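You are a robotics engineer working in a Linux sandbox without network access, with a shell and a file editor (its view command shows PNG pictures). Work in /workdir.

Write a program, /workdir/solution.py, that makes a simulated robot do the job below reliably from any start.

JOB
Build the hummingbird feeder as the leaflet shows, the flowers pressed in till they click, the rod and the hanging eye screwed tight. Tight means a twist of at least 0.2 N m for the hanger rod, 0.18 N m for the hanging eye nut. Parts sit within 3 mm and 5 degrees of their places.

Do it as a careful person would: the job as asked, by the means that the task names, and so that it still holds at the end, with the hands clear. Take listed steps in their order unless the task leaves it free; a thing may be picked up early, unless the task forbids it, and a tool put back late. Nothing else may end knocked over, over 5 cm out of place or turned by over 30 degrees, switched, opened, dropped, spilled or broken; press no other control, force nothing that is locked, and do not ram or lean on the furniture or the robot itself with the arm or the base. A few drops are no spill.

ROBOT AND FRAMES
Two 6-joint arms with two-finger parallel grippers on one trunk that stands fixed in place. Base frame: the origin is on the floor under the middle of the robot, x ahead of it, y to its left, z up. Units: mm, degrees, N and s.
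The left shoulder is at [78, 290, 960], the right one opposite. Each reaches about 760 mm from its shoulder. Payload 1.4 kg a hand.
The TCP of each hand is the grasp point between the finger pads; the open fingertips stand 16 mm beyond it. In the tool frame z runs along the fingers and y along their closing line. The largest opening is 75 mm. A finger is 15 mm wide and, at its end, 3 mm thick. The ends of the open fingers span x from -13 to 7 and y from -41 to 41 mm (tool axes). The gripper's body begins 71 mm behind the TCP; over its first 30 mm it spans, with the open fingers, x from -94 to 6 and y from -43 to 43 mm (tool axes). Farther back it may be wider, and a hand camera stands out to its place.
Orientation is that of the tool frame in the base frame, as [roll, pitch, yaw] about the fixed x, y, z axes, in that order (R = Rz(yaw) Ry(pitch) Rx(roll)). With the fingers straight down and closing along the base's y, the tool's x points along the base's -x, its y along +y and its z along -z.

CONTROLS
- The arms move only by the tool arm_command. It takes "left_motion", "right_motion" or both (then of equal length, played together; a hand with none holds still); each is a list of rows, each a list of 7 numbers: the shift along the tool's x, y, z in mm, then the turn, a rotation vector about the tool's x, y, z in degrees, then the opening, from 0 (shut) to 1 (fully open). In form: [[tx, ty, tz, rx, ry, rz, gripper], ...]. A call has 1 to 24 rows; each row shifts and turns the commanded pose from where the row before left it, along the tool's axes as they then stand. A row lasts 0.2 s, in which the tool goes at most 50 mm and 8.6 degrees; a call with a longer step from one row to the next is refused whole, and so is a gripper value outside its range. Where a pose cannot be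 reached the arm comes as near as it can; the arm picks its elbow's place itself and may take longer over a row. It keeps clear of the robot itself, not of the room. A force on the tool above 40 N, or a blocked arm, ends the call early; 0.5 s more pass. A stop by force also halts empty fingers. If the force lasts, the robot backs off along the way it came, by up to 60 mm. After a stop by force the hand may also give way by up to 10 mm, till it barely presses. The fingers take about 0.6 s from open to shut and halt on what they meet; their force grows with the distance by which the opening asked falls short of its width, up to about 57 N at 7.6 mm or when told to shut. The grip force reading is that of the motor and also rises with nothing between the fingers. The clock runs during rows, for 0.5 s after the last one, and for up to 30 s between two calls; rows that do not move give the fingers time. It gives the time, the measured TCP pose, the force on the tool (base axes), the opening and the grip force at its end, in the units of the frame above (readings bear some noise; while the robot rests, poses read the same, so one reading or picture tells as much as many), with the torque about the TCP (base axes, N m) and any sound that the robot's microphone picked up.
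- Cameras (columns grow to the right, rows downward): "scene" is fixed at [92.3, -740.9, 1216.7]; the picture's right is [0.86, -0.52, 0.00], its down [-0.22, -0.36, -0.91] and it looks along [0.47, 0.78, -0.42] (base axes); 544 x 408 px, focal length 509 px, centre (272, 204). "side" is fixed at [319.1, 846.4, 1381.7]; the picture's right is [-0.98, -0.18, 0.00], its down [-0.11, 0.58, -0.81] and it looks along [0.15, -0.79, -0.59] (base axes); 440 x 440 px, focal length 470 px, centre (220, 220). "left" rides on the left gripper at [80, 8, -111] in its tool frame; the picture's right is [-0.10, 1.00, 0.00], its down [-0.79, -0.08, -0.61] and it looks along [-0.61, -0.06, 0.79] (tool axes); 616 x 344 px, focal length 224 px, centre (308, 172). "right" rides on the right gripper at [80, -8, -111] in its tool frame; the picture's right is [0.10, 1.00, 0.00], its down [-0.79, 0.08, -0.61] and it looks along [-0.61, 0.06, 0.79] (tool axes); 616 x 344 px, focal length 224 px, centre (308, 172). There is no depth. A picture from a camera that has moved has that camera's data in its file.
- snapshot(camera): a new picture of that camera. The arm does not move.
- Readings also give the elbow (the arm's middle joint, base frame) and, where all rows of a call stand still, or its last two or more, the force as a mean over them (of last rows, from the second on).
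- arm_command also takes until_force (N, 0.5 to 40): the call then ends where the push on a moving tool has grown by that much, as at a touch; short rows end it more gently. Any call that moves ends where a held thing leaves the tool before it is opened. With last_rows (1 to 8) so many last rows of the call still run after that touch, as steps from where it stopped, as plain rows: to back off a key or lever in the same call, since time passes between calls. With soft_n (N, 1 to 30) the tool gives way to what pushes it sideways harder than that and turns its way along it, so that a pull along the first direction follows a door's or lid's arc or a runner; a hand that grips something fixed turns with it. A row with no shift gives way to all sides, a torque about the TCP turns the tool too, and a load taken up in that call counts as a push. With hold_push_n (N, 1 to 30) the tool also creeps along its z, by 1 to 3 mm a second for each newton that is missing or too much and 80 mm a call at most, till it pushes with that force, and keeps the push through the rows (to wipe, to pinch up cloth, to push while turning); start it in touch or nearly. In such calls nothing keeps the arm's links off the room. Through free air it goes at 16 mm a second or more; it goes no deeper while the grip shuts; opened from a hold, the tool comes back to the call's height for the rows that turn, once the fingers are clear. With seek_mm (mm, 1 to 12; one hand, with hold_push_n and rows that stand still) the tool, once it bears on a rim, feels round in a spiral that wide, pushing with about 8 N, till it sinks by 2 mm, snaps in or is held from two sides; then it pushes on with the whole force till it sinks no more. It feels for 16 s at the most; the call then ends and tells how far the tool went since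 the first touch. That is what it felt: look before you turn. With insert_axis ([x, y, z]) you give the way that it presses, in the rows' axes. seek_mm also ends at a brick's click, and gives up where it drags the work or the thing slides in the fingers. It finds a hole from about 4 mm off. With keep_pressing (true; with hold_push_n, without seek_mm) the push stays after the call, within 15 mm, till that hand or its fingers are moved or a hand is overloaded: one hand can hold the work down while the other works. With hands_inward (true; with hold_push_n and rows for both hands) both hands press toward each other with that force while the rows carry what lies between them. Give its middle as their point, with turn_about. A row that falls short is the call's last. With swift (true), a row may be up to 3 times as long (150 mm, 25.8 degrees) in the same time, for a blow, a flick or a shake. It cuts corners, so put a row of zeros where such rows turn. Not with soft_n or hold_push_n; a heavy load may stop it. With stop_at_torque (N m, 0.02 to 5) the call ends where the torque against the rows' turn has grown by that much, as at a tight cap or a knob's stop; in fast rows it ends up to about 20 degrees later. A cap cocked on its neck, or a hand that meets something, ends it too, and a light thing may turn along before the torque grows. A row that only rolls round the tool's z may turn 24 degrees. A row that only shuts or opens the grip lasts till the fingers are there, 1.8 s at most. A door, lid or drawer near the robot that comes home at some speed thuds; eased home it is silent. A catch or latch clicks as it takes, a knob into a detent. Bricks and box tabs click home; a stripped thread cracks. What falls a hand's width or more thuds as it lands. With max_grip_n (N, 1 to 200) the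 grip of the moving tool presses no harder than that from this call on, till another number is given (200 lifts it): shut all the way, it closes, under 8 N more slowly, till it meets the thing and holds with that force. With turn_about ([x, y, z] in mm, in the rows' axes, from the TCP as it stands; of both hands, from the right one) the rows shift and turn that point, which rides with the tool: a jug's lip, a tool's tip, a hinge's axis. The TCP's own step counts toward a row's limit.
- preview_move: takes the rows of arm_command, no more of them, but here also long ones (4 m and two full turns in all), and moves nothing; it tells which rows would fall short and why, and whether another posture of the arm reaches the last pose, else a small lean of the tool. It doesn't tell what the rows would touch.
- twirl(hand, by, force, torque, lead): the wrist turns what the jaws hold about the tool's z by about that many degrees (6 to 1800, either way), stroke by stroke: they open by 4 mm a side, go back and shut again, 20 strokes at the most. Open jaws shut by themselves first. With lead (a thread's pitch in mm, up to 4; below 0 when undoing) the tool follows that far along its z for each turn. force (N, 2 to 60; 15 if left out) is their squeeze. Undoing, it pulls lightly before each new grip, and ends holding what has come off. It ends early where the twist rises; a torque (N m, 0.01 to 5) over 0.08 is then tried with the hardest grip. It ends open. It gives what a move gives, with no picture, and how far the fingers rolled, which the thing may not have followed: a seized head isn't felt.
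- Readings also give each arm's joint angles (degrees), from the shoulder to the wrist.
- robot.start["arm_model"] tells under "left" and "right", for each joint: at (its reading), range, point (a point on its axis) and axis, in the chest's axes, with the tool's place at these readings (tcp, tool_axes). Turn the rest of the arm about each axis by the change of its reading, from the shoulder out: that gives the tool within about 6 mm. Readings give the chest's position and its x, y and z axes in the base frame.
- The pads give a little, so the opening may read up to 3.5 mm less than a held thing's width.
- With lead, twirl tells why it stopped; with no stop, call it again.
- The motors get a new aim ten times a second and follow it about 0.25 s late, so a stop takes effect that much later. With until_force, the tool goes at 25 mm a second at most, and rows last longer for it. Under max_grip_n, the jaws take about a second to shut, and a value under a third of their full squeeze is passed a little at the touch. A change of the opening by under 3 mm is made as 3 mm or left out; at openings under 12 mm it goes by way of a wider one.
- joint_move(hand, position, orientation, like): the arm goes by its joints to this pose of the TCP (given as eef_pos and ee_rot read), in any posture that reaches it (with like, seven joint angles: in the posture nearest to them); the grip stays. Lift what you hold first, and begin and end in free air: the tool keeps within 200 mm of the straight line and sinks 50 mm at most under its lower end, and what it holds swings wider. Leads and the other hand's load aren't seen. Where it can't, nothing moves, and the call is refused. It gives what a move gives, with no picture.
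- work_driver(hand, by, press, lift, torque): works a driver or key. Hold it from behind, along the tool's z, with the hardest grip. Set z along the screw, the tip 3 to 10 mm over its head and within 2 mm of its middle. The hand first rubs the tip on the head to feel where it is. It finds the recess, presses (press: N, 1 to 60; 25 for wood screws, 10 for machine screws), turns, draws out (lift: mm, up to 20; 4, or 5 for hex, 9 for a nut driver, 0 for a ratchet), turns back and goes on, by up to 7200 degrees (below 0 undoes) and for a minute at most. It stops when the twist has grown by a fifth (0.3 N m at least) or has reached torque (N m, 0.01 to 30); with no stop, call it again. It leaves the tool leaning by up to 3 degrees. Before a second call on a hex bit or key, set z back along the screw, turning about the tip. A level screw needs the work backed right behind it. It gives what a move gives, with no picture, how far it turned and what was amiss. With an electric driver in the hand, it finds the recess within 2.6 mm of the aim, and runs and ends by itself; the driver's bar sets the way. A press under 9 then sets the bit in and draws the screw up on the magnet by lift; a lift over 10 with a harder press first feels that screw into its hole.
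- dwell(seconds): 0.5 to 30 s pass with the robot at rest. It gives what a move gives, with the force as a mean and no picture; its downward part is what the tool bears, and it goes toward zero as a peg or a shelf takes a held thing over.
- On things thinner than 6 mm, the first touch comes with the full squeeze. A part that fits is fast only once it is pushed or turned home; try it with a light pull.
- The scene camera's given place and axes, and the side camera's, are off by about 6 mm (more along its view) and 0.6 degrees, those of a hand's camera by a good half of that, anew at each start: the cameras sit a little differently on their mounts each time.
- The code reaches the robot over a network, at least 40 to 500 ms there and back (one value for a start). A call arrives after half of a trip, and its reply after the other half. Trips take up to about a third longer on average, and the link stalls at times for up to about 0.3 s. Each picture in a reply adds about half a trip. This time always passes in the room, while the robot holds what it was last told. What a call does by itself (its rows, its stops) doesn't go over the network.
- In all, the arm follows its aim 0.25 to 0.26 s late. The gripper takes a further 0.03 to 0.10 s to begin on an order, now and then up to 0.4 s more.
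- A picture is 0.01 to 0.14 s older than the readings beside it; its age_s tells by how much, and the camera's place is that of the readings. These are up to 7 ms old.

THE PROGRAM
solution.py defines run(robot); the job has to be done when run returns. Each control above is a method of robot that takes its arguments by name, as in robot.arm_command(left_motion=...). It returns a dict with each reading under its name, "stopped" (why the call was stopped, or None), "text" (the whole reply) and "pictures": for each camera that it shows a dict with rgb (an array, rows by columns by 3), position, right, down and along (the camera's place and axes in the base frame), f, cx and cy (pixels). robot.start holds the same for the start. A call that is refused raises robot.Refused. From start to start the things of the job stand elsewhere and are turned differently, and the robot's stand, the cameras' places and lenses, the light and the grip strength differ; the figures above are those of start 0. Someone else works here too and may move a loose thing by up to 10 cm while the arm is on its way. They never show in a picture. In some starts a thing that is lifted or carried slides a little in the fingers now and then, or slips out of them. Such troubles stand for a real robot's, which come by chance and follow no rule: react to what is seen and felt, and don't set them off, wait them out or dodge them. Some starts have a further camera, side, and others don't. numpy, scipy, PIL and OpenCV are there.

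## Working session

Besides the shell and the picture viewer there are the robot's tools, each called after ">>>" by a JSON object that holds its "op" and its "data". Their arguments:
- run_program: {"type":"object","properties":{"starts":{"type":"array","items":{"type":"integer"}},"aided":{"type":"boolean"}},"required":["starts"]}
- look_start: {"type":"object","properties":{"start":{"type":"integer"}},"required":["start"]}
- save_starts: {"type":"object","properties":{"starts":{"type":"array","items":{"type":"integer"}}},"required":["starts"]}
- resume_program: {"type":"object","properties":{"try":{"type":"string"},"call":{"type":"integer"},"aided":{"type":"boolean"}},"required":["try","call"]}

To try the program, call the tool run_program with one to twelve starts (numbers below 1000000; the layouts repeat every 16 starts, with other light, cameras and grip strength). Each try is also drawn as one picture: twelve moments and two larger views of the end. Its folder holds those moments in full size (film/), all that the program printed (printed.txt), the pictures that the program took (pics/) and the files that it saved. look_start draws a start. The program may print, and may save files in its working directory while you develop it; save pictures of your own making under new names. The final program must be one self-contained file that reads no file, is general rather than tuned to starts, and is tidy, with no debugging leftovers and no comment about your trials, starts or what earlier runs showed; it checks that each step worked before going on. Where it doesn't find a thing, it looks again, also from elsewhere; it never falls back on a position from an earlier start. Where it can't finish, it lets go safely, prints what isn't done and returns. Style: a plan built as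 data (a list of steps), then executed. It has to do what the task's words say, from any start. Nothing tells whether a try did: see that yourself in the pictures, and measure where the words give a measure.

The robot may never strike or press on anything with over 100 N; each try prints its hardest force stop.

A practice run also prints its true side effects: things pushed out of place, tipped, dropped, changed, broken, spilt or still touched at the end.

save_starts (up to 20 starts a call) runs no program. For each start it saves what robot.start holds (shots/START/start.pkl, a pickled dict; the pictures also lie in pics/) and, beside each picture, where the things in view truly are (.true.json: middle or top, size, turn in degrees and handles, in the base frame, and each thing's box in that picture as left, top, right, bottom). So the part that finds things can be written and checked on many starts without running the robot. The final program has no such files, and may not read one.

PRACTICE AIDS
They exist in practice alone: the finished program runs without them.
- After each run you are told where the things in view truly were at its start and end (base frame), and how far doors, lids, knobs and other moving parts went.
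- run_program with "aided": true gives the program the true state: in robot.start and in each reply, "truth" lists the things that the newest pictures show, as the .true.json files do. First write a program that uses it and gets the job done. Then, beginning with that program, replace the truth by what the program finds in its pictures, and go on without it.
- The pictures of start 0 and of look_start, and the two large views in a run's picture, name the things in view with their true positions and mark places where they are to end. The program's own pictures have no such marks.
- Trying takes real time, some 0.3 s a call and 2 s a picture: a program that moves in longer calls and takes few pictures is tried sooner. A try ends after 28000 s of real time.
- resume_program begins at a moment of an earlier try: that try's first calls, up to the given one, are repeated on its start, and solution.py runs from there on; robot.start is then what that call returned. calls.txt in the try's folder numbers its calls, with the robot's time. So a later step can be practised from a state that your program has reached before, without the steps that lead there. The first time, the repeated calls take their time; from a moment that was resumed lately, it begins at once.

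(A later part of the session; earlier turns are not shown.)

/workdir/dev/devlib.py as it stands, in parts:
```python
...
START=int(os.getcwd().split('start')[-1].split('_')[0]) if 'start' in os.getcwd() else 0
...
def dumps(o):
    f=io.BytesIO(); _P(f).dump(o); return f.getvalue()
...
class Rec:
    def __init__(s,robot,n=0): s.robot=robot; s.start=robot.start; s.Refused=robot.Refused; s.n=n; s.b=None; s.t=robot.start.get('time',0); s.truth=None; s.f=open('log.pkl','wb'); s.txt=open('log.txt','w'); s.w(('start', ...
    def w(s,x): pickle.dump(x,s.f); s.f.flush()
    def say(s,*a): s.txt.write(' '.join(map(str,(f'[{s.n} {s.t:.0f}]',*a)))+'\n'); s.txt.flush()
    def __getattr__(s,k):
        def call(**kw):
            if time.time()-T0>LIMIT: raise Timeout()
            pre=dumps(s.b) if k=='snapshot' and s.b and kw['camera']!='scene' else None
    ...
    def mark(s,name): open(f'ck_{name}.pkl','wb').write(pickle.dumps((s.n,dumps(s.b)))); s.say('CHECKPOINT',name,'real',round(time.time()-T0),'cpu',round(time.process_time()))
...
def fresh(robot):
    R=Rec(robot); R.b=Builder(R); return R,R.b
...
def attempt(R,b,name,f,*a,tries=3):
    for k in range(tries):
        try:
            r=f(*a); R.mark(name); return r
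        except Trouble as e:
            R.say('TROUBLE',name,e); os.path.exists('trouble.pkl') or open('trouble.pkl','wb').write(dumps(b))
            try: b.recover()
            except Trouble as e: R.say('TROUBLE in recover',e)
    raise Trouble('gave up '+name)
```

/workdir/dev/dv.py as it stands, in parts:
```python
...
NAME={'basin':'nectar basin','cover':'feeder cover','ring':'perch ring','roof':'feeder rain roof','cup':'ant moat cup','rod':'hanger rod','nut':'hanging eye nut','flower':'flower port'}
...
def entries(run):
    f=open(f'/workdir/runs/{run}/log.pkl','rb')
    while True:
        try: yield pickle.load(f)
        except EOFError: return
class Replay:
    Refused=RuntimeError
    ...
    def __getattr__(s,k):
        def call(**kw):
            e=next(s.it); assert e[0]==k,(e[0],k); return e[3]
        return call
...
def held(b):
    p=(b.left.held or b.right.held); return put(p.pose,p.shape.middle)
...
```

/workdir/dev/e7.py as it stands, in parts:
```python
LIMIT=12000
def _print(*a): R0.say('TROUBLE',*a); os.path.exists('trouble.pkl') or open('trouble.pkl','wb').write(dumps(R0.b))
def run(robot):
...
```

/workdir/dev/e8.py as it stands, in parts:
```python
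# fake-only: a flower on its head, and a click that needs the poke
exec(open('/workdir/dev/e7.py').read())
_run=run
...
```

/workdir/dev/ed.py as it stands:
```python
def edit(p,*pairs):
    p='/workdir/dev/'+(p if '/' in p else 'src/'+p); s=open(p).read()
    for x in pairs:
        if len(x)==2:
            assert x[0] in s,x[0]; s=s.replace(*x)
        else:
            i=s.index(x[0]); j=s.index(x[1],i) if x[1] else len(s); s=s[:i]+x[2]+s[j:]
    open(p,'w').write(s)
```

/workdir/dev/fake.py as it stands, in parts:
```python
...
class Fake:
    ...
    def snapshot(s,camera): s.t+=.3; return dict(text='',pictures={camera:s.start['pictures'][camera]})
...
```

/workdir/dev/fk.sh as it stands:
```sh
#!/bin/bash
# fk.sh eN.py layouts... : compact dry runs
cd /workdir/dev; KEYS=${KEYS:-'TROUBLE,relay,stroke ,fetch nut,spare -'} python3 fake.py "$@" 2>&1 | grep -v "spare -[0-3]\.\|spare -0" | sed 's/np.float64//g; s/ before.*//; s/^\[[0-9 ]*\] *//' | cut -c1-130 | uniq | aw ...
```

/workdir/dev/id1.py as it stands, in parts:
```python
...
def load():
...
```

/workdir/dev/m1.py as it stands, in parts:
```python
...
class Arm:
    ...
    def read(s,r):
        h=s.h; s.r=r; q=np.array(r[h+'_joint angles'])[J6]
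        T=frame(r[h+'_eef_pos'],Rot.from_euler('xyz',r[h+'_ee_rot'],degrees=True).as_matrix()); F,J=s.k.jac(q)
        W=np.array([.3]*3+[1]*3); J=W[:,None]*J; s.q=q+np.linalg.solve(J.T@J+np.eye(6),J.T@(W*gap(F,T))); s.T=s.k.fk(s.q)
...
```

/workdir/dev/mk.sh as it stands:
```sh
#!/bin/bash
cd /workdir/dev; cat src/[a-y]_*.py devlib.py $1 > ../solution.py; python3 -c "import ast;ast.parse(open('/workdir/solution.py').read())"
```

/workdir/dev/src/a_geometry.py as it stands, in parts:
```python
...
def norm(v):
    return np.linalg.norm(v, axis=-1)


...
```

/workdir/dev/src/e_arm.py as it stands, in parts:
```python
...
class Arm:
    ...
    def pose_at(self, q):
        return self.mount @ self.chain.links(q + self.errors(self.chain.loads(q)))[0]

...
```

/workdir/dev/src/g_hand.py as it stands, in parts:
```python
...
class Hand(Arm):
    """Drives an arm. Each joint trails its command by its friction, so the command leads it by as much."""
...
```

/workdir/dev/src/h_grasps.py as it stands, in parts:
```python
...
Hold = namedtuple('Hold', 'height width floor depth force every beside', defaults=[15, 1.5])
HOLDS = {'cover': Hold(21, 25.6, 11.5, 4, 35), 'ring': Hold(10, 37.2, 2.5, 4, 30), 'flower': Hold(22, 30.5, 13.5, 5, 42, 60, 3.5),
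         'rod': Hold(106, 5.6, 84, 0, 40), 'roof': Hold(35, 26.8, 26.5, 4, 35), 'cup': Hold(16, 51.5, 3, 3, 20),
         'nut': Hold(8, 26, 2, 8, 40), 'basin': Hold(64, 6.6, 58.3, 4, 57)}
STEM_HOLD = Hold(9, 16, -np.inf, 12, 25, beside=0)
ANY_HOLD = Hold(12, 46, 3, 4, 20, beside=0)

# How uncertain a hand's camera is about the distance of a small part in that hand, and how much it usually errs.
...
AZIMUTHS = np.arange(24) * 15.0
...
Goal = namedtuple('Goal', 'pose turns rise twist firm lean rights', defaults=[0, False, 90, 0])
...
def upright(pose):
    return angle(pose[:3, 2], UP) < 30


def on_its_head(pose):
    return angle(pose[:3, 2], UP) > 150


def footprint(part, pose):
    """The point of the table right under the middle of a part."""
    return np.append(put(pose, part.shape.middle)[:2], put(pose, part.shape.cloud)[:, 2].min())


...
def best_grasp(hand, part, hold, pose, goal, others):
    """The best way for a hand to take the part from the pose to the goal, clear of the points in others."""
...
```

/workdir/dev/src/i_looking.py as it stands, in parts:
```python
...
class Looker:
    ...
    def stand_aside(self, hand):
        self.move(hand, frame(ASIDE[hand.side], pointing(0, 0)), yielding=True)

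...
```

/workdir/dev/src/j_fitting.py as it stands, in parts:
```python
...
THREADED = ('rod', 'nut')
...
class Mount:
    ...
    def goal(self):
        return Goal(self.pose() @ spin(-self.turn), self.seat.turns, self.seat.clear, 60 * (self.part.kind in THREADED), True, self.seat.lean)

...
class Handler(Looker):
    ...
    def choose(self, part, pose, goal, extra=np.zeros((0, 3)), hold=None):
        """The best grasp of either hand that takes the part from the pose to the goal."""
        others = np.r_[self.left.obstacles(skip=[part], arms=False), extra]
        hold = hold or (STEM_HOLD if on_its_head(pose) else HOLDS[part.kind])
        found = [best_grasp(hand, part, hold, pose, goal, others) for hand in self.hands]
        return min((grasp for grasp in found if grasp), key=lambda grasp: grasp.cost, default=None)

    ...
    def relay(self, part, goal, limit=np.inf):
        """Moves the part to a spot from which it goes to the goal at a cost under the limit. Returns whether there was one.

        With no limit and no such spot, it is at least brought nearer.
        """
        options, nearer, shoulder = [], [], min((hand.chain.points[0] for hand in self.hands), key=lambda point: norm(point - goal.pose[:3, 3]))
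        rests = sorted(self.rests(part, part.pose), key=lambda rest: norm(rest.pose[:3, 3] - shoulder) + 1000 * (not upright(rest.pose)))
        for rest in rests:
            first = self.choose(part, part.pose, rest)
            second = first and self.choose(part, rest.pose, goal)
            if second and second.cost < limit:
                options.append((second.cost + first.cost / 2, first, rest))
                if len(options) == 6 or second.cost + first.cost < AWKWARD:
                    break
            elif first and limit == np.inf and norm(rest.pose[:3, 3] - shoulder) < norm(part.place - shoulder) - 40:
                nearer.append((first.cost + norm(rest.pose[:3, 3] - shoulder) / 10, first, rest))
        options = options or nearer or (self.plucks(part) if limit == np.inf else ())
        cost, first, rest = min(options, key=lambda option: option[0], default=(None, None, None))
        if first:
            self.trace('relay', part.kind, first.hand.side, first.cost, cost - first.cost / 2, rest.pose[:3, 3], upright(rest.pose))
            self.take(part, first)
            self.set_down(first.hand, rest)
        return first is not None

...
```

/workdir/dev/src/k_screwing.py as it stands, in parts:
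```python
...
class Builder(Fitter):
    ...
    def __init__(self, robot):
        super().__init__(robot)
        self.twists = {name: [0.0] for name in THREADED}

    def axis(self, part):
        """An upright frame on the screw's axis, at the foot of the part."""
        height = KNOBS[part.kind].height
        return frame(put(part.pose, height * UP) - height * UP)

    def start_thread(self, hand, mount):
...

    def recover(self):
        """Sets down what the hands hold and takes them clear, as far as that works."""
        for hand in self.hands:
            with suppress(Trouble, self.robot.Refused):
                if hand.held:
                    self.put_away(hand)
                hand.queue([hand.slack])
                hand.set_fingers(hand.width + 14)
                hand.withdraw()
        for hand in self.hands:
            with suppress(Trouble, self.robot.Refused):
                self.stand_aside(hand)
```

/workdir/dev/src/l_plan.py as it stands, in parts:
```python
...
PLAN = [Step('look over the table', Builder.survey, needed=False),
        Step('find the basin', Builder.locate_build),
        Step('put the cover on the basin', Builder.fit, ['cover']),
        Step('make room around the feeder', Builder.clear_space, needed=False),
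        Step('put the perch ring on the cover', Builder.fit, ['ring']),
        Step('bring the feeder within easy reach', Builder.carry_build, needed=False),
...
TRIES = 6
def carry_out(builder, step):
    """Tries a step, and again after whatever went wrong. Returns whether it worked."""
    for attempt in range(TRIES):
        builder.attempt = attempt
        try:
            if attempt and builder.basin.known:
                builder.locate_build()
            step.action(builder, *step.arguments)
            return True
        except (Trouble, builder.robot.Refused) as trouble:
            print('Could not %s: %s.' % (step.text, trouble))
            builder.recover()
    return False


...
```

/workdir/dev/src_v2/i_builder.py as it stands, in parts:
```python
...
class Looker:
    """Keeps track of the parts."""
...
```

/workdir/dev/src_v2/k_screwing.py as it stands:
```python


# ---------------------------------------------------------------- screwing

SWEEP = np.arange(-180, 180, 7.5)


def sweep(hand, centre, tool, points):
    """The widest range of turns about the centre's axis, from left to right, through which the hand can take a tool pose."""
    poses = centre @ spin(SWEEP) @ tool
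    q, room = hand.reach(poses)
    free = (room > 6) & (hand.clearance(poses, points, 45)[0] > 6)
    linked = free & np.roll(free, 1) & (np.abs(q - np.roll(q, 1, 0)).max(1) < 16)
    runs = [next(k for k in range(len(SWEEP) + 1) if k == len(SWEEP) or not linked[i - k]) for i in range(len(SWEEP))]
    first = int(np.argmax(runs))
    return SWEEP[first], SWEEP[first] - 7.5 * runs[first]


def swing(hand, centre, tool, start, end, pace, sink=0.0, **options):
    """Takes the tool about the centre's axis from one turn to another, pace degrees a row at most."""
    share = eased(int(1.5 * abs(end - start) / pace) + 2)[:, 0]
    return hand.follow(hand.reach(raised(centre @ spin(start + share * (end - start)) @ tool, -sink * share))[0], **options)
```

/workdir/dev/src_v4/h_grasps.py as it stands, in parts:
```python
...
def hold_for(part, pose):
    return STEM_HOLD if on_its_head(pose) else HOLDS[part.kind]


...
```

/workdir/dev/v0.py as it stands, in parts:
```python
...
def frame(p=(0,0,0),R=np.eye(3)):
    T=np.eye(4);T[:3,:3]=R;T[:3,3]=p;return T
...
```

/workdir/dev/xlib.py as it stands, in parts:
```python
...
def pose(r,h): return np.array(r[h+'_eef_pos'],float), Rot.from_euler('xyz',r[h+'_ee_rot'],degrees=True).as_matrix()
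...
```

```bash
cd /workdir/dev; ./lg 020_67 100 140 190 | head -70
```

```text
101 aim 8.99 [-0.1,-0.9,0.2] tilt 0.54
104 dipped -5.77 aside 0.74 tilt 1.38
105 lower 3.33 1.45
106 lower 1.4 1.37
110 released True 1.75 0.98 0.17 -0.26 True
110 CHECKPOINT 4
110 STEP put the perch ring on the cover True
110 carry left 0.1 7.5 [437.6,325.5,743.9]
119 missed 23.0
120 TROUBLE Could not bring the feeder within easy reach: the fingers missed the basin.
127 carry left 0.1 7.5 [437.6,325.5,743.9]
135 took basin 6.4 [-0.1,0.5,0.7,-0.1,0.5,0.2]
```

```bash
cd /workdir/dev; Q=1 ./lg 020_65 471 530 190 | grep -v "study .* \(ring\|roof\|cover\|rod\|cup\)" | head -60; Q=1 ./lg 020_65 0 30 190 | grep -i nut
```

```text
471 . move left [330.0,370.0,1000.0] 0.0 spare 26.08 0
473 . move left [295.5,388.4,885.9] 10.0 spare 55.0 0
475 . move left [266.1,-2.3,885.9] 10.0 spare 11.9 0
477 . move left [470.0,300.0,975.0] 12.0 spare 13.76 0
479 . move right [257.9,-124.9,881.6] 10.0 spare 55.0 0
481 . move right [255.4,-198.6,881.5] 10.0 spare 55.0 0
483 . move right [509.6,-251.8,875.9] 10.0 spare 55.0 0
485 confirm nut 1.0 [511.8,-258.7,756.3] 85.14
485 fetch nut [511.8,-258.7,756.3] None
485 relay nut right 6.87 1.7 [410.7,-27.0,746.2] True
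485 . move right [505.2,-310.9,799.3] 45.14 spare 1.42 0
487 . study right nut 0.57
489 . study right nut 0.53
493 regain nut 0.38 0.0 [0.0,0.0,0.0,0.0,0.0,0.0]
493 . study right nut 0.38
493 took nut 23.5 [3.1,0.1,1.5,-2.1,-3.9,0.2]
493 . move right [415.0,-31.8,792.5] 30.03 spare 2.0 0
495 . study right nut 0.51
499 . move right [406.9,-21.8,870.2] 10.0 spare 2.0 0
501 confirm nut 1.0 [409.3,-26.0,741.8] 2.14
501 fetch nut [410.0,-26.4,742.0] ('left',(1.7),15)
501 . move right [250.0,-380.0,990.0] 0.0 spare 55.0 0
502 . move left [399.4,-12.4,809.9] 14.93 spare 12.39 0
504 . study left nut 0.5
506 . study left nut 0.69
514 . study left nut 0.51
514 took nut 23.5 [0.6,-0.1,0.3,1.5,-0.9,2.1]
514 . move left [433.6,192.8,984.8] 14.47 spare 1.53 0
515 . move right [431.8,39.7,937.1] 60.0 spare 51.08 0
518 . study left nut 0.59
518 . study right nut 0.86
521 . study left nut 0.6
521 . study right nut 0.78
521 aim 8.82 [-0.2,-1.8,-0.0] tilt 0.14
522 . trim [0.0,0.0,0.0,-0.1,0.0,2.15] [0.03,-0.02,0.11,-0.13,0.02,1.99]
524 . study left nut 0.64
524 . study right nut 0.78
524 aim 8.57 [0.2,-0.2,-0.0] tilt 0.46
527 . study left nut 0.66
527 . study right nut 0.74
527 dipped -4.92 aside 1.23 tilt 2.82
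8 . study right nut 0.4
```

```bash
cd /workdir/dev; Q=1 ./lg 020_67 110 136 190 | head -70; sed -n 110,122p ../runs/020_start67/calls.txt | cut -c1-200
```

```text
110 . study left cover 0.65
110 . study right cover 0.68
110 released True 1.75 0.98 0.17 -0.26 True
110 CHECKPOINT 4
110 STEP put the perch ring on the cover True
110 carry left 0.1 7.5 [437.6,325.5,743.9]
110 . move right [250.0,-380.0,990.0] 0.0 spare 2.0 0
111 . move left [454.7,77.3,869.1] 7.58 spare 55.0 0
113 . study left ring 0.86
113 . study left cover 0.8
115 . study left ring 0.82
115 . study left cover 0.79
119 missed 23.0
120 TROUBLE Could not bring the feeder within easy reach: the fingers missed the basin.
123 . move left [250.0,420.0,990.0] 0.0 spare 10.74 0
124 . move right [250.0,-380.0,990.0] 0.0 spare 55.0 0
125 . move left [452.2,87.2,951.9] 10.0 spare 55.0 0
127 . study left ring 0.91
127 . study left cover 0.9
127 carry left 0.1 7.5 [437.6,325.5,743.9]
127 . move left [454.8,77.3,869.2] 7.57 spare 55.0 0
129 . study left ring 0.84
129 . study left cover 0.79
131 . study left ring 0.81
131 . study left cover 0.78
135 . study left ring 0.75
135 . study left cover 0.75
135 took basin 6.4 [-0.1,0.5,0.7,-0.1,0.5,0.2]
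135 . move left [433.8,325.1,847.6] 8.03 spare 2.0 0
110 172.8 s snapshot
111 176.9 s arm_command
112 180.4 s arm_command
113 180.5 s snapshot
114 183.2 s arm_command
115 183.3 s snapshot
116 185.6 s arm_command
117 187.0 s arm_command
118 188.5 s arm_command
119 189.5 s arm_command
120 190.6 s arm_command
121 191.8 s arm_command
122 194.3 s arm_command
```

```bash
cd /workdir/runs; grep -B3 'left the tool' 0{15,16,17,18,19,20}_start*/log.txt | sed 's/np.float64//g; s/  */ /g' | cut -c1-140 | head -70; echo; cat 0{18,19,20}_start*/log.txt | grep TROUBLE | sed 's/.*TROUBLE//; s/flower [0-9]/flower/' | sort | uniq -c | sort -rn
```

```text
015_start5/log.txt-[82 120] . study left rod 0.9
015_start5/log.txt-[82 120] took rod 5.0 [0.7, -0.2, -0.5, 0.1, -0.1, -0.1]
015_start5/log.txt-[82 120] . move left [431.6, 211.9, 938.2] 44.68 spare 2.0
015_start5/log.txt:[83 124] STOPPED stopped in row 6 (left hand): the held thing left the tool; the commanded pose is now the measured one
--
016_start15/log.txt-[87 126] . study left cover 0.87
016_start15/log.txt-[87 126] took basin 6.5 [-1.3, 0.8, 4.4, -0.1, -1.0, -0.5]
016_start15/log.txt-[87 126] . move left [442.0, 491.2, 851.2] 6.51 spare 2.0
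016_start15/log.txt:[88 127] STOPPED stopped in row 1 (left hand): the held thing left the tool; the commanded pose is now the measured one
--
016_start15/log.txt-[300 487] . study left roof 0.96
016_start15/log.txt-[300 487] took roof 26.5 [1.2, -0.2, -0.9, 0.1, 0.7, -0.1]
016_start15/log.txt-[300 487] . move left [444.2, 497.0, 999.9] 23.16 spare 2.0
016_start15/log.txt:[301 490] STOPPED stopped in row 6 (left hand): the held thing left the tool; the commanded pose is now the measured one
--
016_start15/log.txt-[391 650] . move left [473.0, -44.1, 833.6] 22.49 spare 6.88
016_start15/log.txt-[393 654] . study left roof 0.98
016_start15/log.txt-[395 656] . study left roof 0.99
016_start15/log.txt:[398 662] STOPPED stopped in row 7 (left hand): the held thing left the tool; the commanded pose is now the measured one
--
018_start42/log.txt-[522 829] . study left roof 0.9
018_start42/log.txt-[522 829] took roof 27.3 [-1.5, 0.1, -0.9, -0.0, -0.1, 0.1]
018_start42/log.txt-[522 829] . move left [477.2, 197.3, 999.9] 37.28 spare 2.0 0
018_start42/log.txt:[523 832] STOPPED stopped in row 5 (left hand): the held thing left the tool; the commanded pose is now the measured one
--
018_start44/log.txt-[600 1060] . move left [448.5, 443.3, 811.2] 14.97 spare 11.0 0
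018_start44/log.txt-[602 1064] . study left nut 0.59
018_start44/log.txt-[604 1068] . study left nut 0.6
018_start44/log.txt:[607 1075] STOPPED stopped in row 7 (left hand): the held thing left the tool; the commanded pose is now the measured on
--
019_start48/log.txt-[12 37] . move left [411.7, 369.4, 816.6] 29.96 spare 7.77 0
019_start48/log.txt-[14 40] . study left cover 0.97
019_start48/log.txt-[16 43] . study left cover 0.98
019_start48/log.txt:[21 53] STOPPED stopped in row 7 (left hand): the held thing left the tool; the commanded pose is now the measured one
--
019_start57/log.txt-[504 836] . move right [575.8, -339.7, 811.9] 17.06 spare 8.52 0
019_start57/log.txt-[506 844] . study right nut 0.66
019_start57/log.txt-[508 847] . study right nut 0.74
019_start57/log.txt:[513 857] STOPPED stopped in row 7 (right hand): the held thing left the tool; the commanded pose is now the measured on
--
020_start64/log.txt-[87 130] . study left cover 0.84
020_start64/log.txt-[87 130] took basin 6.2 [0.9, 0.6, -0.7, -0.0, 0.2, 0.4]
020_start64/log.txt-[87 130] . move left [436.6, 371.9, 848.0] 30.25 spare 2.0 0
020_start64/log.txt:[88 133] STOPPED stopped in row 6 (left hand): the held thing left the tool; the commanded pose is now the measured one
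--
020_start73/log.txt-[20 41] . study left cover 0.9
020_start73/log.txt-[20 41] took cover 23.8 [-0.6, 0.0, -0.0, 0.1, -0.1, -0.1]
020_start73/log.txt-[20 41] . move left [480.7, 69.7, 856.9] 7.35 spare 2.0 0
020_start73/log.txt:[21 44] STOPPED stopped in row 5 (left hand): the held thing left the tool; the commanded pose is now the measured one
--
020_start73/log.txt-[33 65] . move left [436.6, 355.5, 822.9] 7.44 spare 8.14 0
020_start73/log.txt-[35 68] . study left cover 0.95
020_start73/log.txt-[37 71] . study left cover 0.95
020_start73/log.txt:[40 77] STOPPED stopped in row 7 (left hand): the held thing left the tool; the commanded pose is now the measured one
--
020_start73/log.txt-[344 513] . study right rod 0.97
020_start73/log.txt-[344 513] took rod 5.0 [-3.0, 0.1, -1.4, -0.2, -0.8, -0.1]
020_start73/log.txt-[344 513] . move right [449.4, 82.0, 874.5] 21.65 spare 2.0 0
020_start73/log.txt:[345 516] STOPPED stopped in row 6 (right hand): the held thing left the tool; the commanded pose is now the measured on

     13  Could not press in flower: the flower is not where it was.
      7  Could not start the hanging eye on its thread: the nut is nowhere to be seen.
      6  Could not press in flower: no hand gets the flower to its seat.
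      5  Could not start the hanging eye on its thread: no hand gets the nut to its seat.
      5  Could not slide the ant moat onto the rod: the feeder is nowhere to be seen.
      5  Could not put the cover on the basin: the cover is not where it was.
      5  Could not press in flower: the fingers missed the flower.
      3  Could not put the cover on the basin: the cover slipped out.
      2  Could not start the hanging eye on its thread: the nut slipped out.
      2  Could not put the perch ring on the cover: the ring is not where it was.
      1  Could not start the hanging eye on its thread: the right arm does not reach.
      1  Could not start the hanging eye on its thread: the fingers missed the nut.
      1  Could not start the hanger rod on its thread: the rod slipped out.
      1  Could not slide the rain roof onto the rod: the roof slipped out.
      1  Could not slide the rain roof onto the rod: the roof is not where it was.
      1  Could not slide the rain roof onto the rod: the roof does not go in.
      1  Could not slide the ant moat onto the rod: the left arm does not reach.
      1  Could not screw the hanging eye tight: the fingers missed the nut.
      1  Could not put the cover on the basin: the basin is not where it was.
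      1  Could not press in flower: the left arm does not get there.
      1  Could not press in flower: the flower does not click.
      1  Could not bring the feeder within easy reach: the fingers missed the basin.
      1  Could not bring the feeder within easy reach: the basin slipped out.
```

```bash
cd /workdir/dev; ./lg 020_73 335 395 190 | head -50; ./lg 020_64 80 125 190 | head -30
```

```text
344 took rod 5.0 [-3.0,0.1,-1.4,-0.2,-0.8,-0.1]
345 STOPPED stopped in row 6 (right hand): the held thing left the tool; the commanded pose is now the measured one
345 TROUBLE Could not start the hanger rod on its thread: the rod slipped out.
354 confirm rod 0.0 [525.6,-119.6,743.4] 0.39
356 confirm rod 0.0 [525.6,-119.6,743.4] 0.39
356 fetch rod [527.4,-252.8,757.9] None
356 relay rod right 18.37 133.5 [421.0,21.3,759.0] False
365 took rod 5.0 [0.3,-0.1,0.1,-0.2,0.9,0.0]
374 confirm rod 1.0 [416.8,21.9,760.0] 93.82
374 fetch rod [416.7,23.4,759.7] ('left',(181.7),73)
374 relay rod left 19.96 0.1 [455.2,43.2,743.5] True
383 took rod 5.5 [0.1,-0.1,-0.2,0.5,-0.5,0.2]
391 confirm rod 1.0 [451.9,45.5,740.9] 0.38
391 fetch rod [450.4,45.5,743.3] ('left',(0.1),8)
87 took basin 6.2 [0.9,0.6,-0.7,-0.0,0.2,0.4]
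88 STOPPED stopped in row 6 (left hand): the held thing left the tool; the commanded pose is now the measured one
88 TROUBLE Could not bring the feeder within easy reach: the basin slipped out.
94 refind 0.85 [-2.3,-98.5,-0.2,-0.3,-0.5,-14.8]
94 carry left 0.89 22.5 [443.1,373.9,746.1]
103 took basin 6.4 [-0.1,-0.1,-0.9,-0.0,0.2,0.1]
111 CHECKPOINT 5
111 STEP bring the feeder within easy reach True
113 confirm flower 0.9 [388.2,159.8,746.7] 0.06
113 fetch flower [388.5,159.7,746.2] ('left',(1.2),0)
121 took flower 29.0 [0.1,-0.3,-0.5,0.9,-1.0,-0.0]
```

```bash
cd /workdir/dev; python3 - <<'E'
from ed import edit
edit('h_grasps.py',("STEM_HOLD = Hold(9, 16, -np.inf, 12, 25, beside=0)\n","STEM_HOLD = Hold(9, 16, -np.inf, 12, 25, beside=0)\nSHAFT_HOLD = Hold(45, 7.6, 24, 0, 40)\n"),
("def footprint(part, pose):","""def hold_for(part, pose, goal):
    \"\"\"A flower on its head is held by its stem, and a rod that is to stay lying near its heavy end.\"\"\"
    if on_its_head(pose):
        return STEM_HOLD
    return SHAFT_HOLD if part.kind == 'rod' and not upright(goal.pose) else HOLDS[part.kind]


def footprint(part, pose):"""))
edit('j_fitting.py',("""        hold = hold or (STEM_HOLD if on_its_head(pose) else HOLDS[part.kind])
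        found = [best_grasp(hand, part, hold, pose, goal, others) for hand in self.hands]
""","""        found = [best_grasp(hand, part, hold or hold_for(part, pose, goal), pose, goal, others) for hand in self.hands]
"""))
E
: > /tmp/mc.log; (time timeout 560 python3 mc.py rod 48) 2>&1 | tail -20; grep t92 /tmp/mc.log | cut -c1-100
```

```text
rod 48 failed 2 awkward 0 takes [ 0  0 29 15  2] cpu 5.1
    FAIL 12(L0) t92 (556,-225) h-25 r502 r10 ! ! 23s
    FAIL 42(L8) t92 (530,-244) h-176 r474 r9 ! ! 23s

real	2m21.424s
user	4m6.774s
sys	0m2.142s
rod True 0(L0) t92 (561,-303) h-84 r501 r29 l1 1s
rod True 2(L3) t92 (525,-405) h-57 r476 r8 l16 l0 6s
rod True 4(L7) t92 (563,-337) h-61 r504 r9 l16 l0 5s
rod True 3(L6) t92 (524,-346) h120 r466 r12 l20 l0 13s
rod True 7(L11) t92 (535,-294) h-88 r474 r19 l0 2s
rod True 8(L12) t92 (456,-120) h-166 r435 l16 l0 2s
rod True 5(L8) t92 (420,-245) h13 r364 r6 r16 l3 l0 9s
rod True 10(L14) t92 (522,-412) h-36 r475 r8 r19 l0 3s
rod True 9(L13) t92 (560,-403) h-140 r510 r11 l16 l0 13s
rod True 13(L1) t92 (477,-197) h131 r429 l24 l0 2s
rod True 15(L4) t92 (462,-139) h-74 r433 r20 l0 3s
rod True 16(L5) t92 (501,-148) h35 r466 r8 l17 l0 9s
rod False 12(L0) t92 (556,-225) h-25 r502 r10 ! ! 23s
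rod True 18(L8) t92 (488,-164) h-60 r449 r21 l3 l0 2s
rod True 19(L9) t92 (501,-226) h-68 r447 r30 l0 2s
rod True 17(L6) t92 (484,-319) h43 r424 r20 l16 l0 10s
rod True 22(L13) t92 (525,-344) h145 r467 r27 l0 6s
rod True 20(L10) t92 (547,-149) h98 r510 r6 l19 l0 12s
rod True 26(L3) t92 (543,-349) h167 r485 r26 l0 3s
rod True 28(L7) t92 (491,-307) h-135 r431 r26 l0 3s
rod True 25(L2) t92 (523,-192) h42 r476 r9 l24 l0 9s
rod True 31(L11) t92 (492,-285) h80 r432 r19 l0 2s
rod True 32(L12) t92 (451,-164) h26 r414 r6 r16 l1 4s
rod True 29(L8) t92 (444,-244) h5 r388 r6 r16 l3 l0 9s
rod True 33(L13) t92 (548,-399) h2 r498 r10 l17 l0 10s
rod True 39(L4) t92 (552,-162) h20 r510 r13 r16 l0 5s
rod True 41(L6) t92 (572,-249) h-152 r515 r12 l21 l0 12s
rod False 42(L8) t92 (530,-244) h-176 r474 r9 ! ! 23s
rod True 43(L9) t92 (538,-316) h-148 r479 r10 l16 l0 12s
rod True 44(L10) t92 (472,-166) h-101 r434 r25 l0 2s
rod True 45(L12) t92 (504,-272) h-158 r445 r25 l1 2s
rod True 46(L13) t92 (577,-315) h137 r517 r27 l0 11s
```

```bash
cd /workdir/dev; python3 - <<'E'
from ed import edit
edit('j_fitting.py',("""            second = first and self.choose(part, rest.pose, goal)
""","""            stand_up = Goal(frame(footprint(part, rest.pose)), AZIMUTHS, 30)
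            second = first and self.choose(part, rest.pose, stand_up if part.kind == 'rod' and not upright(rest.pose) else goal)
"""),("""        With no limit and no such spot, it is at least brought nearer.
""","""        A lying rod only has to get to where it can be stood up. With no limit and no such spot, a part is at least brought nearer.
"""))
E
: > /tmp/mc.log; (time timeout 570 python3 mc.py rod 110) 2>&1 | tail -20; grep t92 /tmp/mc.log | cut -c1-100 | awk '{printf "%s; ", $0}' | sed 's/rod True//g' | cut -c1-3000
```

```text
rod 110 failed 1 awkward 0 takes [ 0  0 71 33  5] cpu 3.7
    FAIL 42(L8) t92 (530,-244) h-176 r474 r9 ! ! 26s

real	3m42.678s
user	6m56.314s
sys	0m3.806s
 0(L0) t92 (561,-303) h-84 r501 r29 l1 1s;  2(L3) t92 (525,-405) h-57 r476 r10 r16 l0 4s;  4(L7) t92 (563,-337) h-61 r504 r19 r16 l0 4s;  3(L6) t92 (524,-346) h120 r466 r12 l20 l0 14s;  5(L8) t92 (420,-245) h13 r364 r6 r16 l3 l0 6s;  7(L11) t92 (535,-294) h-88 r474 r19 l0 1s;  8(L12) t92 (456,-120) h-166 r435 l16 l0 2s;  10(L14) t92 (522,-412) h-36 r475 r11 r16 l0 3s;  9(L13) t92 (560,-403) h-140 r510 r11 l16 l0 8s;  12(L0) t92 (556,-225) h-25 r502 r10 r16 l1 4s;  13(L1) t92 (477,-197) h131 r429 l24 l0 2s;  15(L4) t92 (462,-139) h-74 r433 r20 l0 3s;  16(L5) t92 (501,-148) h35 r466 r10 l20 l0 7s;  17(L6) t92 (484,-319) h43 r424 r20 l16 l0 6s;  18(L8) t92 (488,-164) h-60 r449 r21 l3 l0 2s;  19(L9) t92 (501,-226) h-68 r447 r30 l0 2s;  20(L10) t92 (547,-149) h98 r510 r8 l20 l0 6s;  22(L13) t92 (525,-344) h145 r467 r27 l0 5s;  26(L3) t92 (543,-349) h167 r485 r26 l0 3s;  28(L7) t92 (491,-307) h-135 r431 r26 l0 3s;  25(L2) t92 (523,-192) h42 r476 r9 l24 l0 9s;  31(L11) t92 (492,-285) h80 r432 r19 l0 2s;  29(L8) t92 (444,-244) h5 r388 r6 r16 l3 l0 8s;  32(L12) t92 (451,-164) h26 r414 r6 r16 l1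 4s;  33(L13) t92 (548,-399) h2 r498 r10 l18 l0 6s;  39(L4) t92 (552,-162) h20 r510 r14 r16 l0 6s;  41(L6) t92 (572,-249) h-152 r515 r12 l21 l0 13s;  43(L9) t92 (538,-316) h-148 r479 r10 l16 l0 7s;  44(L10) t92 (472,-166) h-101 r434 r25 l0 2s;  45(L12) t92 (504,-272) h-158 r445 r25 l1 2s; rod False 42(L8) t92 (530,-244) h-176 r474 r9 ! ! 26s;  46(L13) t92 (577,-315) h137 r517 r27 l0 6s;  52(L7) t92 (437,-336) h-88 r379 r15 l0 2s;  50(L3) t92 (425,-390) h-100 r376 r30 l0 3s;  53(L8) t92 (466,-169) h-114 r427 r9 l33 l0 11s;  55(L11) t92 (521,-175) h-7 r478 r13 l16 l0 8s;  58(L14) t92 (509,-290) h-15 r449 r8 r16 l0 3s;  62(L3) t92 (577,-397) h95 r526 r27 l0 4s;  59(L15) t92 (578,-138) h46 r543 r12 l22 l0 8s;  64(L5) t92 (512,-153) h25 r475 r11 r17 l1 8s;  67(L9) t92 (485,-321) h17 r425 r9 l16 l0 5s;  70(L13) t92 (504,-281) h-84 r444 r17 l0 2s;  66(L8) t92 (571,-206) h135 r519 r8 r29 l3 l0 19s;  72(L0) t92 (523,-293) h-49 r463 r7 r17 l1 5s;  73(L2) t92 (514,-168) h-95 r473 r9 l24 l0 10s;  76(L7) t92 (493,-303) h112 r433 r27 l0 4s;  78(L10) t92 (415,-198) h-149 r369 r25 l0 2s;  75(L6) t92 (495,-337) h156 r437 r12 l25 l0 13s;  82(L14) t92 (523,-293) h-97 r463 r26 l0 2s;  80(L12) t92 (519,-205) h124 r469 r25 l1 4s;  83(L15) t92 (498,-213) h21 r447 r8 r30 l0 8s;  85(L1) t92 (396,-176) h82 r358 r17 l0 2s;  84(L0) t92 (517,-352) h144 r460 r5 l17 l1 10s;  87(L4) t92 (549,-137) h83 r515 l33 l0 2s;  86(L3) t92 (484,-386) h44 r432 r8 l17 l0 4s;  90(L8) t92 (429,-248) h61 r373 r19 l3 l0 2s;  93(L12) t92 (437,-194) h67 r392 r30 l1 3s;  96(L0) t92 (445,-337) h86 r387 r16 l1 2s;  89(L6) t92 (566,-344) h-170 r508 r13 l22 l0 11s;  100(L7) t92 (486,-262) h-75 r428 r17 l0 2s;  99(L6) t92 (447,-314) h-100 r387 r12 l19 l0 11s;  101(L8) t92 (542,-257) h-137 r484 r11 r17 l3 l0 10s;  104(L12) t92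 (514,-136) h-45 r483 r8 r19 l1 4s;  106(L14) t92 (521,-364) h77 r466 r20 l0 2s;  103(L11) t92 (51
```

```bash
cd /workdir/dev; python3 - <<'E'
from ed import edit
edit('k_screwing.py',("""    def recover(self):
        \"\"\"Sets down what the hands hold and takes them clear, as far as that works.\"\"\"
        for hand in self.hands:
            with suppress(Trouble, self.robot.Refused):
""","""    def clear_hands(self):
        \"\"\"Sets down what the hands hold and takes them aside, as far as that works.\"\"\"
        for hand in self.hands:
            with suppress(*self.faults):
"""),("""            with suppress(Trouble, self.robot.Refused):
                self.stand_aside(hand)""","""            with suppress(*self.faults):
                self.stand_aside(hand)"""),
("""        self.twists = {name: [0.0] for name in THREADED}
""","""        self.twists = {name: [0.0] for name in THREADED}

    @property
    def faults(self):
        \"\"\"What may end a step early: a trouble, a refused call, or sums that cannot be done with what was seen.\"\"\"
        return Trouble, self.robot.Refused, ValueError, ArithmeticError, cv2.error
"""))
edit('l_plan.py',("except (Trouble, builder.robot.Refused) as trouble:","except builder.faults as trouble:"),("            builder.recover()\n","            builder.clear_hands()\n"),("    builder.recover()\n    print","    builder.clear_hands()\n    print"))
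E
sed -i 's/b\.recover()/b.clear_hands()/' e7.py devlib.py
python3 - <<'E'
s=open('/workdir/dev/devlib.py').read()
s=s.replace("    def w(s,x): pickle.dump(x,s.f); s.f.flush()\n","    def w(s,x):\n        if s.f.tell()>3e7: s.chunk+=1; s.f=open(f'log{s.chunk}.pkl','wb')\n        pickle.dump(x,s.f); s.f.flush()\n    chunk=0\n")
s=s.replace("def _print(*a): R0.say('TROUBLE',*a)","def _print(*a): R0.say('TROUBLE',*a)")
open('/workdir/dev/devlib.py','w').write(s)
s=open('/workdir/dev/dv.py').read()
s=s.replace("""    f=open(f'/workdir/runs/{run}/log.pkl','rb')
    while True:
        try: yield pickle.load(f)
        except EOFError: return
""","""    for k in ['']+list(range(1,99)):
        try: f=open(f'/workdir/runs/{run}/log{k}.pkl','rb')
        except FileNotFoundError: return
        while True:
            try: yield pickle.load(f)
            except EOFError: break
""")
open('/workdir/dev/dv.py','w').write(s)
s=open('/workdir/dev/e7.py').read()
s=s.replace("def _print(*a): R0.say('TROUBLE',*a);","def _print(*a): R0.say('TROUBLE',*a,'' if sys.exc_info()[0] in (Trouble,None) else traceback.format_exc());")
open('/workdir/dev/e7.py','w').write(s)
E
cat > e9.py <<'E'
LIMIT=9000; TRIES=4
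SETS=[['cover','rod','cup'],['ring','roof','nut'],['flower','cup','nut'],['basin','rod','roof'],['ring','cup','nut'],['flower','roof','cup']]
TODO=list(SETS[START%6]); rng=np.random.default_rng(START)
def _print(*a): R0.say('TROUBLE',*a,'' if sys.exc_info()[0] in (Trouble,None) else traceback.format_exc()); open(f'trouble{R0.n}.pkl','wb').write(dumps(R0.b))
def _tr(s,*a,quiet=False,true=None): s.robot.say('      .' if quiet else '   ',*map(fmt,a))
Looker.trace=Hand.trace=_tr
_travel=Hand.travel
def travel(s,path,speed):
    if s.held and s.held.kind in TODO and norm(s.pose_at(path[-1])[:3,3]-s.pose[:3,3])>60:
        TODO.remove(s.held.kind); R0.drop=(s.side,s.width,s.held.kind)
    return _travel(s,path,speed)
Hand.travel=travel
Rec.drop=None
def arm_command(s,**kw):
    call=Rec.__getattr__(s,'arm_command')
    if not s.drop: return call(**kw)
    (side,width,kind),s.drop=s.drop,None
    k=int(rng.integers(3,7)); rows=np.array(kw[side+'_motion'])[:k+2]; rows[k:,6]=min(1,(width+12)/75)
    kw[side+'_motion']=rows.tolist()+[[0]*6+[rows[-1,6]]]*3+[[0]*7]*5
    r=dict(call(**kw)); r['stopped']='forced drop'; s.snapshot(camera='scene'); T=list(s.truth)
    s.say('DROPPED',kind,'row',k,'tcp',r[side+'_eef_pos'],[(t['centre'],t['tilt']) for t in T if t['name']==NAME[kind]],'basin',[t['centre'] for t in T if t['name']==NAME['basin']])
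    return r
Rec.arm_command=arm_command
def run(robot):
    global R0
    R0,b=fresh(robot); globals()['print']=_print; flowers='flower' in TODO
    try:
        for i,step in enumerate(PLAN):
            if 'flower' in step.text and not (flowers and step.arguments[0]<2) or 'tight' in step.text: continue
            ok=carry_out(b,step); R0.mark(f'{i}'); R0.say('STEP',step.text,ok)
            if not ok and step.needed and ('cover' in step.text or 'hanger rod' in step.text): return
        b.clear_hands(); R0.say('DONE')
    except (Exception,Timeout): R0.say(traceback.format_exc())
E
cat fake.py | head -60; KEYS='TROUBLE,Trace,Error' ./fk.sh e7.py 4 8; python3 fs.py 4 8
```

```text
from dv import *
import traceback,core
Looker.trace=Hand.trace=core._tr
class Fake:
    Refused=RuntimeError
    def __init__(s,n):
        s.start=pickle.load(open(f'/workdir/shots/{n}/start.pkl','rb')); s.k={h:Chain(s.start,h) for h in ('left','right')}; s.q={h:k.zero.copy() for h,k in s.k.items()}; s.T={h:k.tool for h,k in s.k.items()}; s.c=dict(s.q); s.t=0; s.w={h:75. for h in s.k}; s.b=None
    def reading(s):
        r=dict(time=s.t,stopped=None,text='',truth=[])
        for h,k in s.k.items():
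            T=k.links(s.q[h])[0]; r.update({h+'_eef_pos':T[:3,3],h+'_ee_rot':Rotation.from_matrix(T[:3,:3]).as_euler('xyz',degrees=True),h+'_joint angles':np.insert(s.q[h],2,0),h+'_grip_width':s.w[h],h+'_contact_force':[0,0,0],h+'_ft_torque':[0,0,0],h+'_finger_force':0})
        return r
    def arm_command(s,**kw):
        for h,k in s.k.items():
            for row in kw.get(h+'_motion',[]):
                assert norm(np.array(row[:3]))<(150 if kw.get('swift') else 50) and norm(np.array(row[3:6]))<(25.8 if kw.get('swift') else 8.6),row
                s.T[h]=s.T[h]@frame(row[:3],rot(row[3:6])); s.c[h]=k.solve(s.T[h],s.c[h])[0]; L=k.loads(s.q[h]); f=FRICTION[0]+FRICTION[1]*abs(L)
                s.q[h]=np.clip(s.q[h],s.c[h]-SAG*L-f,s.c[h]-SAG*L+f); s.t+=.2; s.w[h]=row[6]*75
        s.t+=.7; return s.reading()
    def snapshot(s,camera): s.t+=.3; return dict(text='',pictures={camera:s.start['pictures'][camera]})
def placed(n):
    F=Fake(n); b=Builder(F); th=truth(n); fl=[t for t in th if t['name']==NAME['flower']]
    for name,p in b.parts.items():
        ts=fl[int(name[-1])-1:][:1] if p.kind=='flower' else [t for t in th if t['name']==NAME[p.kind]]
        if not ts: continue
        t=ts[0]; R=rot(t['yaw']*UP)@rot((t['tilt'],0,0))
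        for k,P in pickle.load(open('/workdir/dev/layouts.pkl','rb'))[n].items():
            if k.split()[0]==p.kind!='nut' and norm(put(P,p.shape.middle)-t['centre'])<12 and abs(angle(P[:3,2],UP)-t['tilt'])<10: R=P[:3,:3]
        p.put_at(frame(t['centre']-R@p.shape.middle,R),[1]*6); p.known=True
    return F,b
def dry(n,path,show=False):
    """runs an experiment on the kinematic fake, without pictures"""
    import core,os
    F,b=placed(n); os.makedirs(f'/tmp/fake/start{n}',exist_ok=True); os.chdir(f'/tmp/fake/start{n}'); g=vars(core); g['START']=n; exec(open('/workdir/dev/'+path).read(),g)
    R=Rec(F); R.b=b; b.robot=R; t0=time.process_time()
    for h in b.hands: h.robot=R
    for p in b.parts.values(): p.sure=True
    K=type(b); K.study=lambda s,pic,parts:{p:.8 for p in parts if p.known}
    def ov(s,h,wanted=None):
        h.picture()
        for p in s.world.things(): p.sure=True
    K.overview=ov; World.track=lambda *a,**k:.8; World.turn_to_fit=lambda *a:0.; Rec.mark=lambda s,name:s.say('CHECKPOINT',name)
    sf=Hand.set_fingers
    def set_fingers(s,w,force=None):
        if w==0:
            d,w=min([(norm(put(p.pose,H[p.kind].height*UP)-s.pose[:3,3]),H[p.kind].width-1) for p in b.world.things() for H in (HOLDS,KNOBS) if p.kind in H])
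        return sf(s,w,force)
    Hand.set_fingers=set_fingers; Hand.lead_for=lambda s,q,f,point=None:np.zeros(6)
    pr=Hand.press
    def press(s,point,force): pr(s,point,force); s.sounds+='snap'*int(force>20)
    Hand.press=press; Hand.twist=property(lambda s:.4*any(p.fitted and p.kind in THREADED and Mount(p).height<.6 and norm(put(p.pose,KNOBS[p.kind].height*UP)-s.pose[:3,3])<15 for p in b.world.things()))
    def most(s):
        J=s.chain.jacobian(s.q)[1]; lag=J@(-J[2]/np.radians(1000)/STIFFNESS); return min(105/norm(lag[:3]),18/norm(lag[3:]))
    Hand.most_push=most
    st=K.start_thread
    def start_thread(s,h,m):
        pose=h.pose; st(s,h,m); h.line(raised(h.pose,pose[2,3]-h.pose[2,3])); return True
    K.start_thread=start_thread
    g['fresh']=lambda robot:(R,b); g['resume']=lambda robot,path:(R,b); g['run'](F)
    t=open('log.txt').read(); L=t.split('\n')
; == 4 832s cpu 25; 
; == 8 816s cpu 32; 
4 cov:l0°/0.1 rin:l15°/3.1 flo:l0°/1.2 flo:l0°/1.3 flo:l0°/1.6 flo:l30°/7.4 →l(431,437) flo:l8°/1.3 rod:r53°/63.7 →l(448,507) rod:l15°/0.3 [l8° span 225] max32N roo:l30°/3.3 cup:l38°/12.5 →l(424,458) cup:l15°/0.4 nut:None →r(424,-72) nut:l15°/2.4 [l8° span 165] max35N 832s
8 cov:l0°/0.1 rin:r45°/9.3 flo:l0°/1.2 flo:l23°/2.6 flo:l15°/2.6 flo:l23°/2.8 rod:r53°/63.8 →l(467,507) rod:l15°/0.3 [l8° span 225] max32N roo:l38°/5.3 cup:l15°/2.7 nut:None →r(541,-89) nut:l38°/20.9 →l(467,433) nut:l15°/2.3 [l8° span 158] max35N 816s
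```

```bash
cd /workdir/dev; KEYS='TROUBLE,Trace,Error,DROPPED,STEP,DONE' ./fk.sh e9.py 2 3 | cut -c1-1500; ./mk.sh e9.py
```

```text
STEP look over the table True; STEP find the basin True; STEP put the cover on the basin True; STEP make room around the feeder True; STEP put the perch ring on the cover True; STEP bring the feeder within easy reach True; DROPPED flower row 6 tcp [440.56 202.98 920.61] [] basin []; TROUBLE Could not press in flower 1: the flower slipped out. ; STEP press in flower 1 True; STEP start the hanger rod on its thread True; STEP slide the rain roof onto the rod True; DROPPED cup row 4 tcp [ 436.53  169.63 1013.24] [] basin []; TROUBLE Could not slide the ant moat onto the rod: the cup slipped out. ; TROUBLE Could not slide the ant moat onto the rod: the cup is nowhere to be seen. ; STEP slide the ant moat onto the rod False; DROPPED nut row 3 tcp [ 380.2  -193.    916.84] [] basin []; TROUBLE Could not start the hanging eye on its thread: the nut slipped out. ; STEP start the hanging eye on its thread True; DONE; == 2 531s cpu 34; 
STEP look over the table True; STEP find the basin True; STEP put the cover on the basin True; STEP make room around the feeder True; STEP put the perch ring on the cover True; DROPPED basin row 6 tcp [439.18 316.39 870.44] [] basin []; TROUBLE Could not bring the feeder within easy reach: the basin slipped out. ; STEP bring the feeder within easy reach True; DROPPED rod row 3 tcp [ 533.34 -208.33  914.22] [] basin []; TROUBLE Could not start the hanger rod on its thread: the rod slipped out. ; STEP start the hanger rod on its thread True; DROPPED roof row 3 tcp [606.62 177.37 932.36] [] basin []; TROUBLE Could not slide the rain roof onto the rod: the roof slipped out. ; STEP slide the rain roof onto the rod True;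 STEP slide the ant moat onto the rod True; STEP start the hanging eye on its thread True; DONE; == 3 429s cpu 15; 
```

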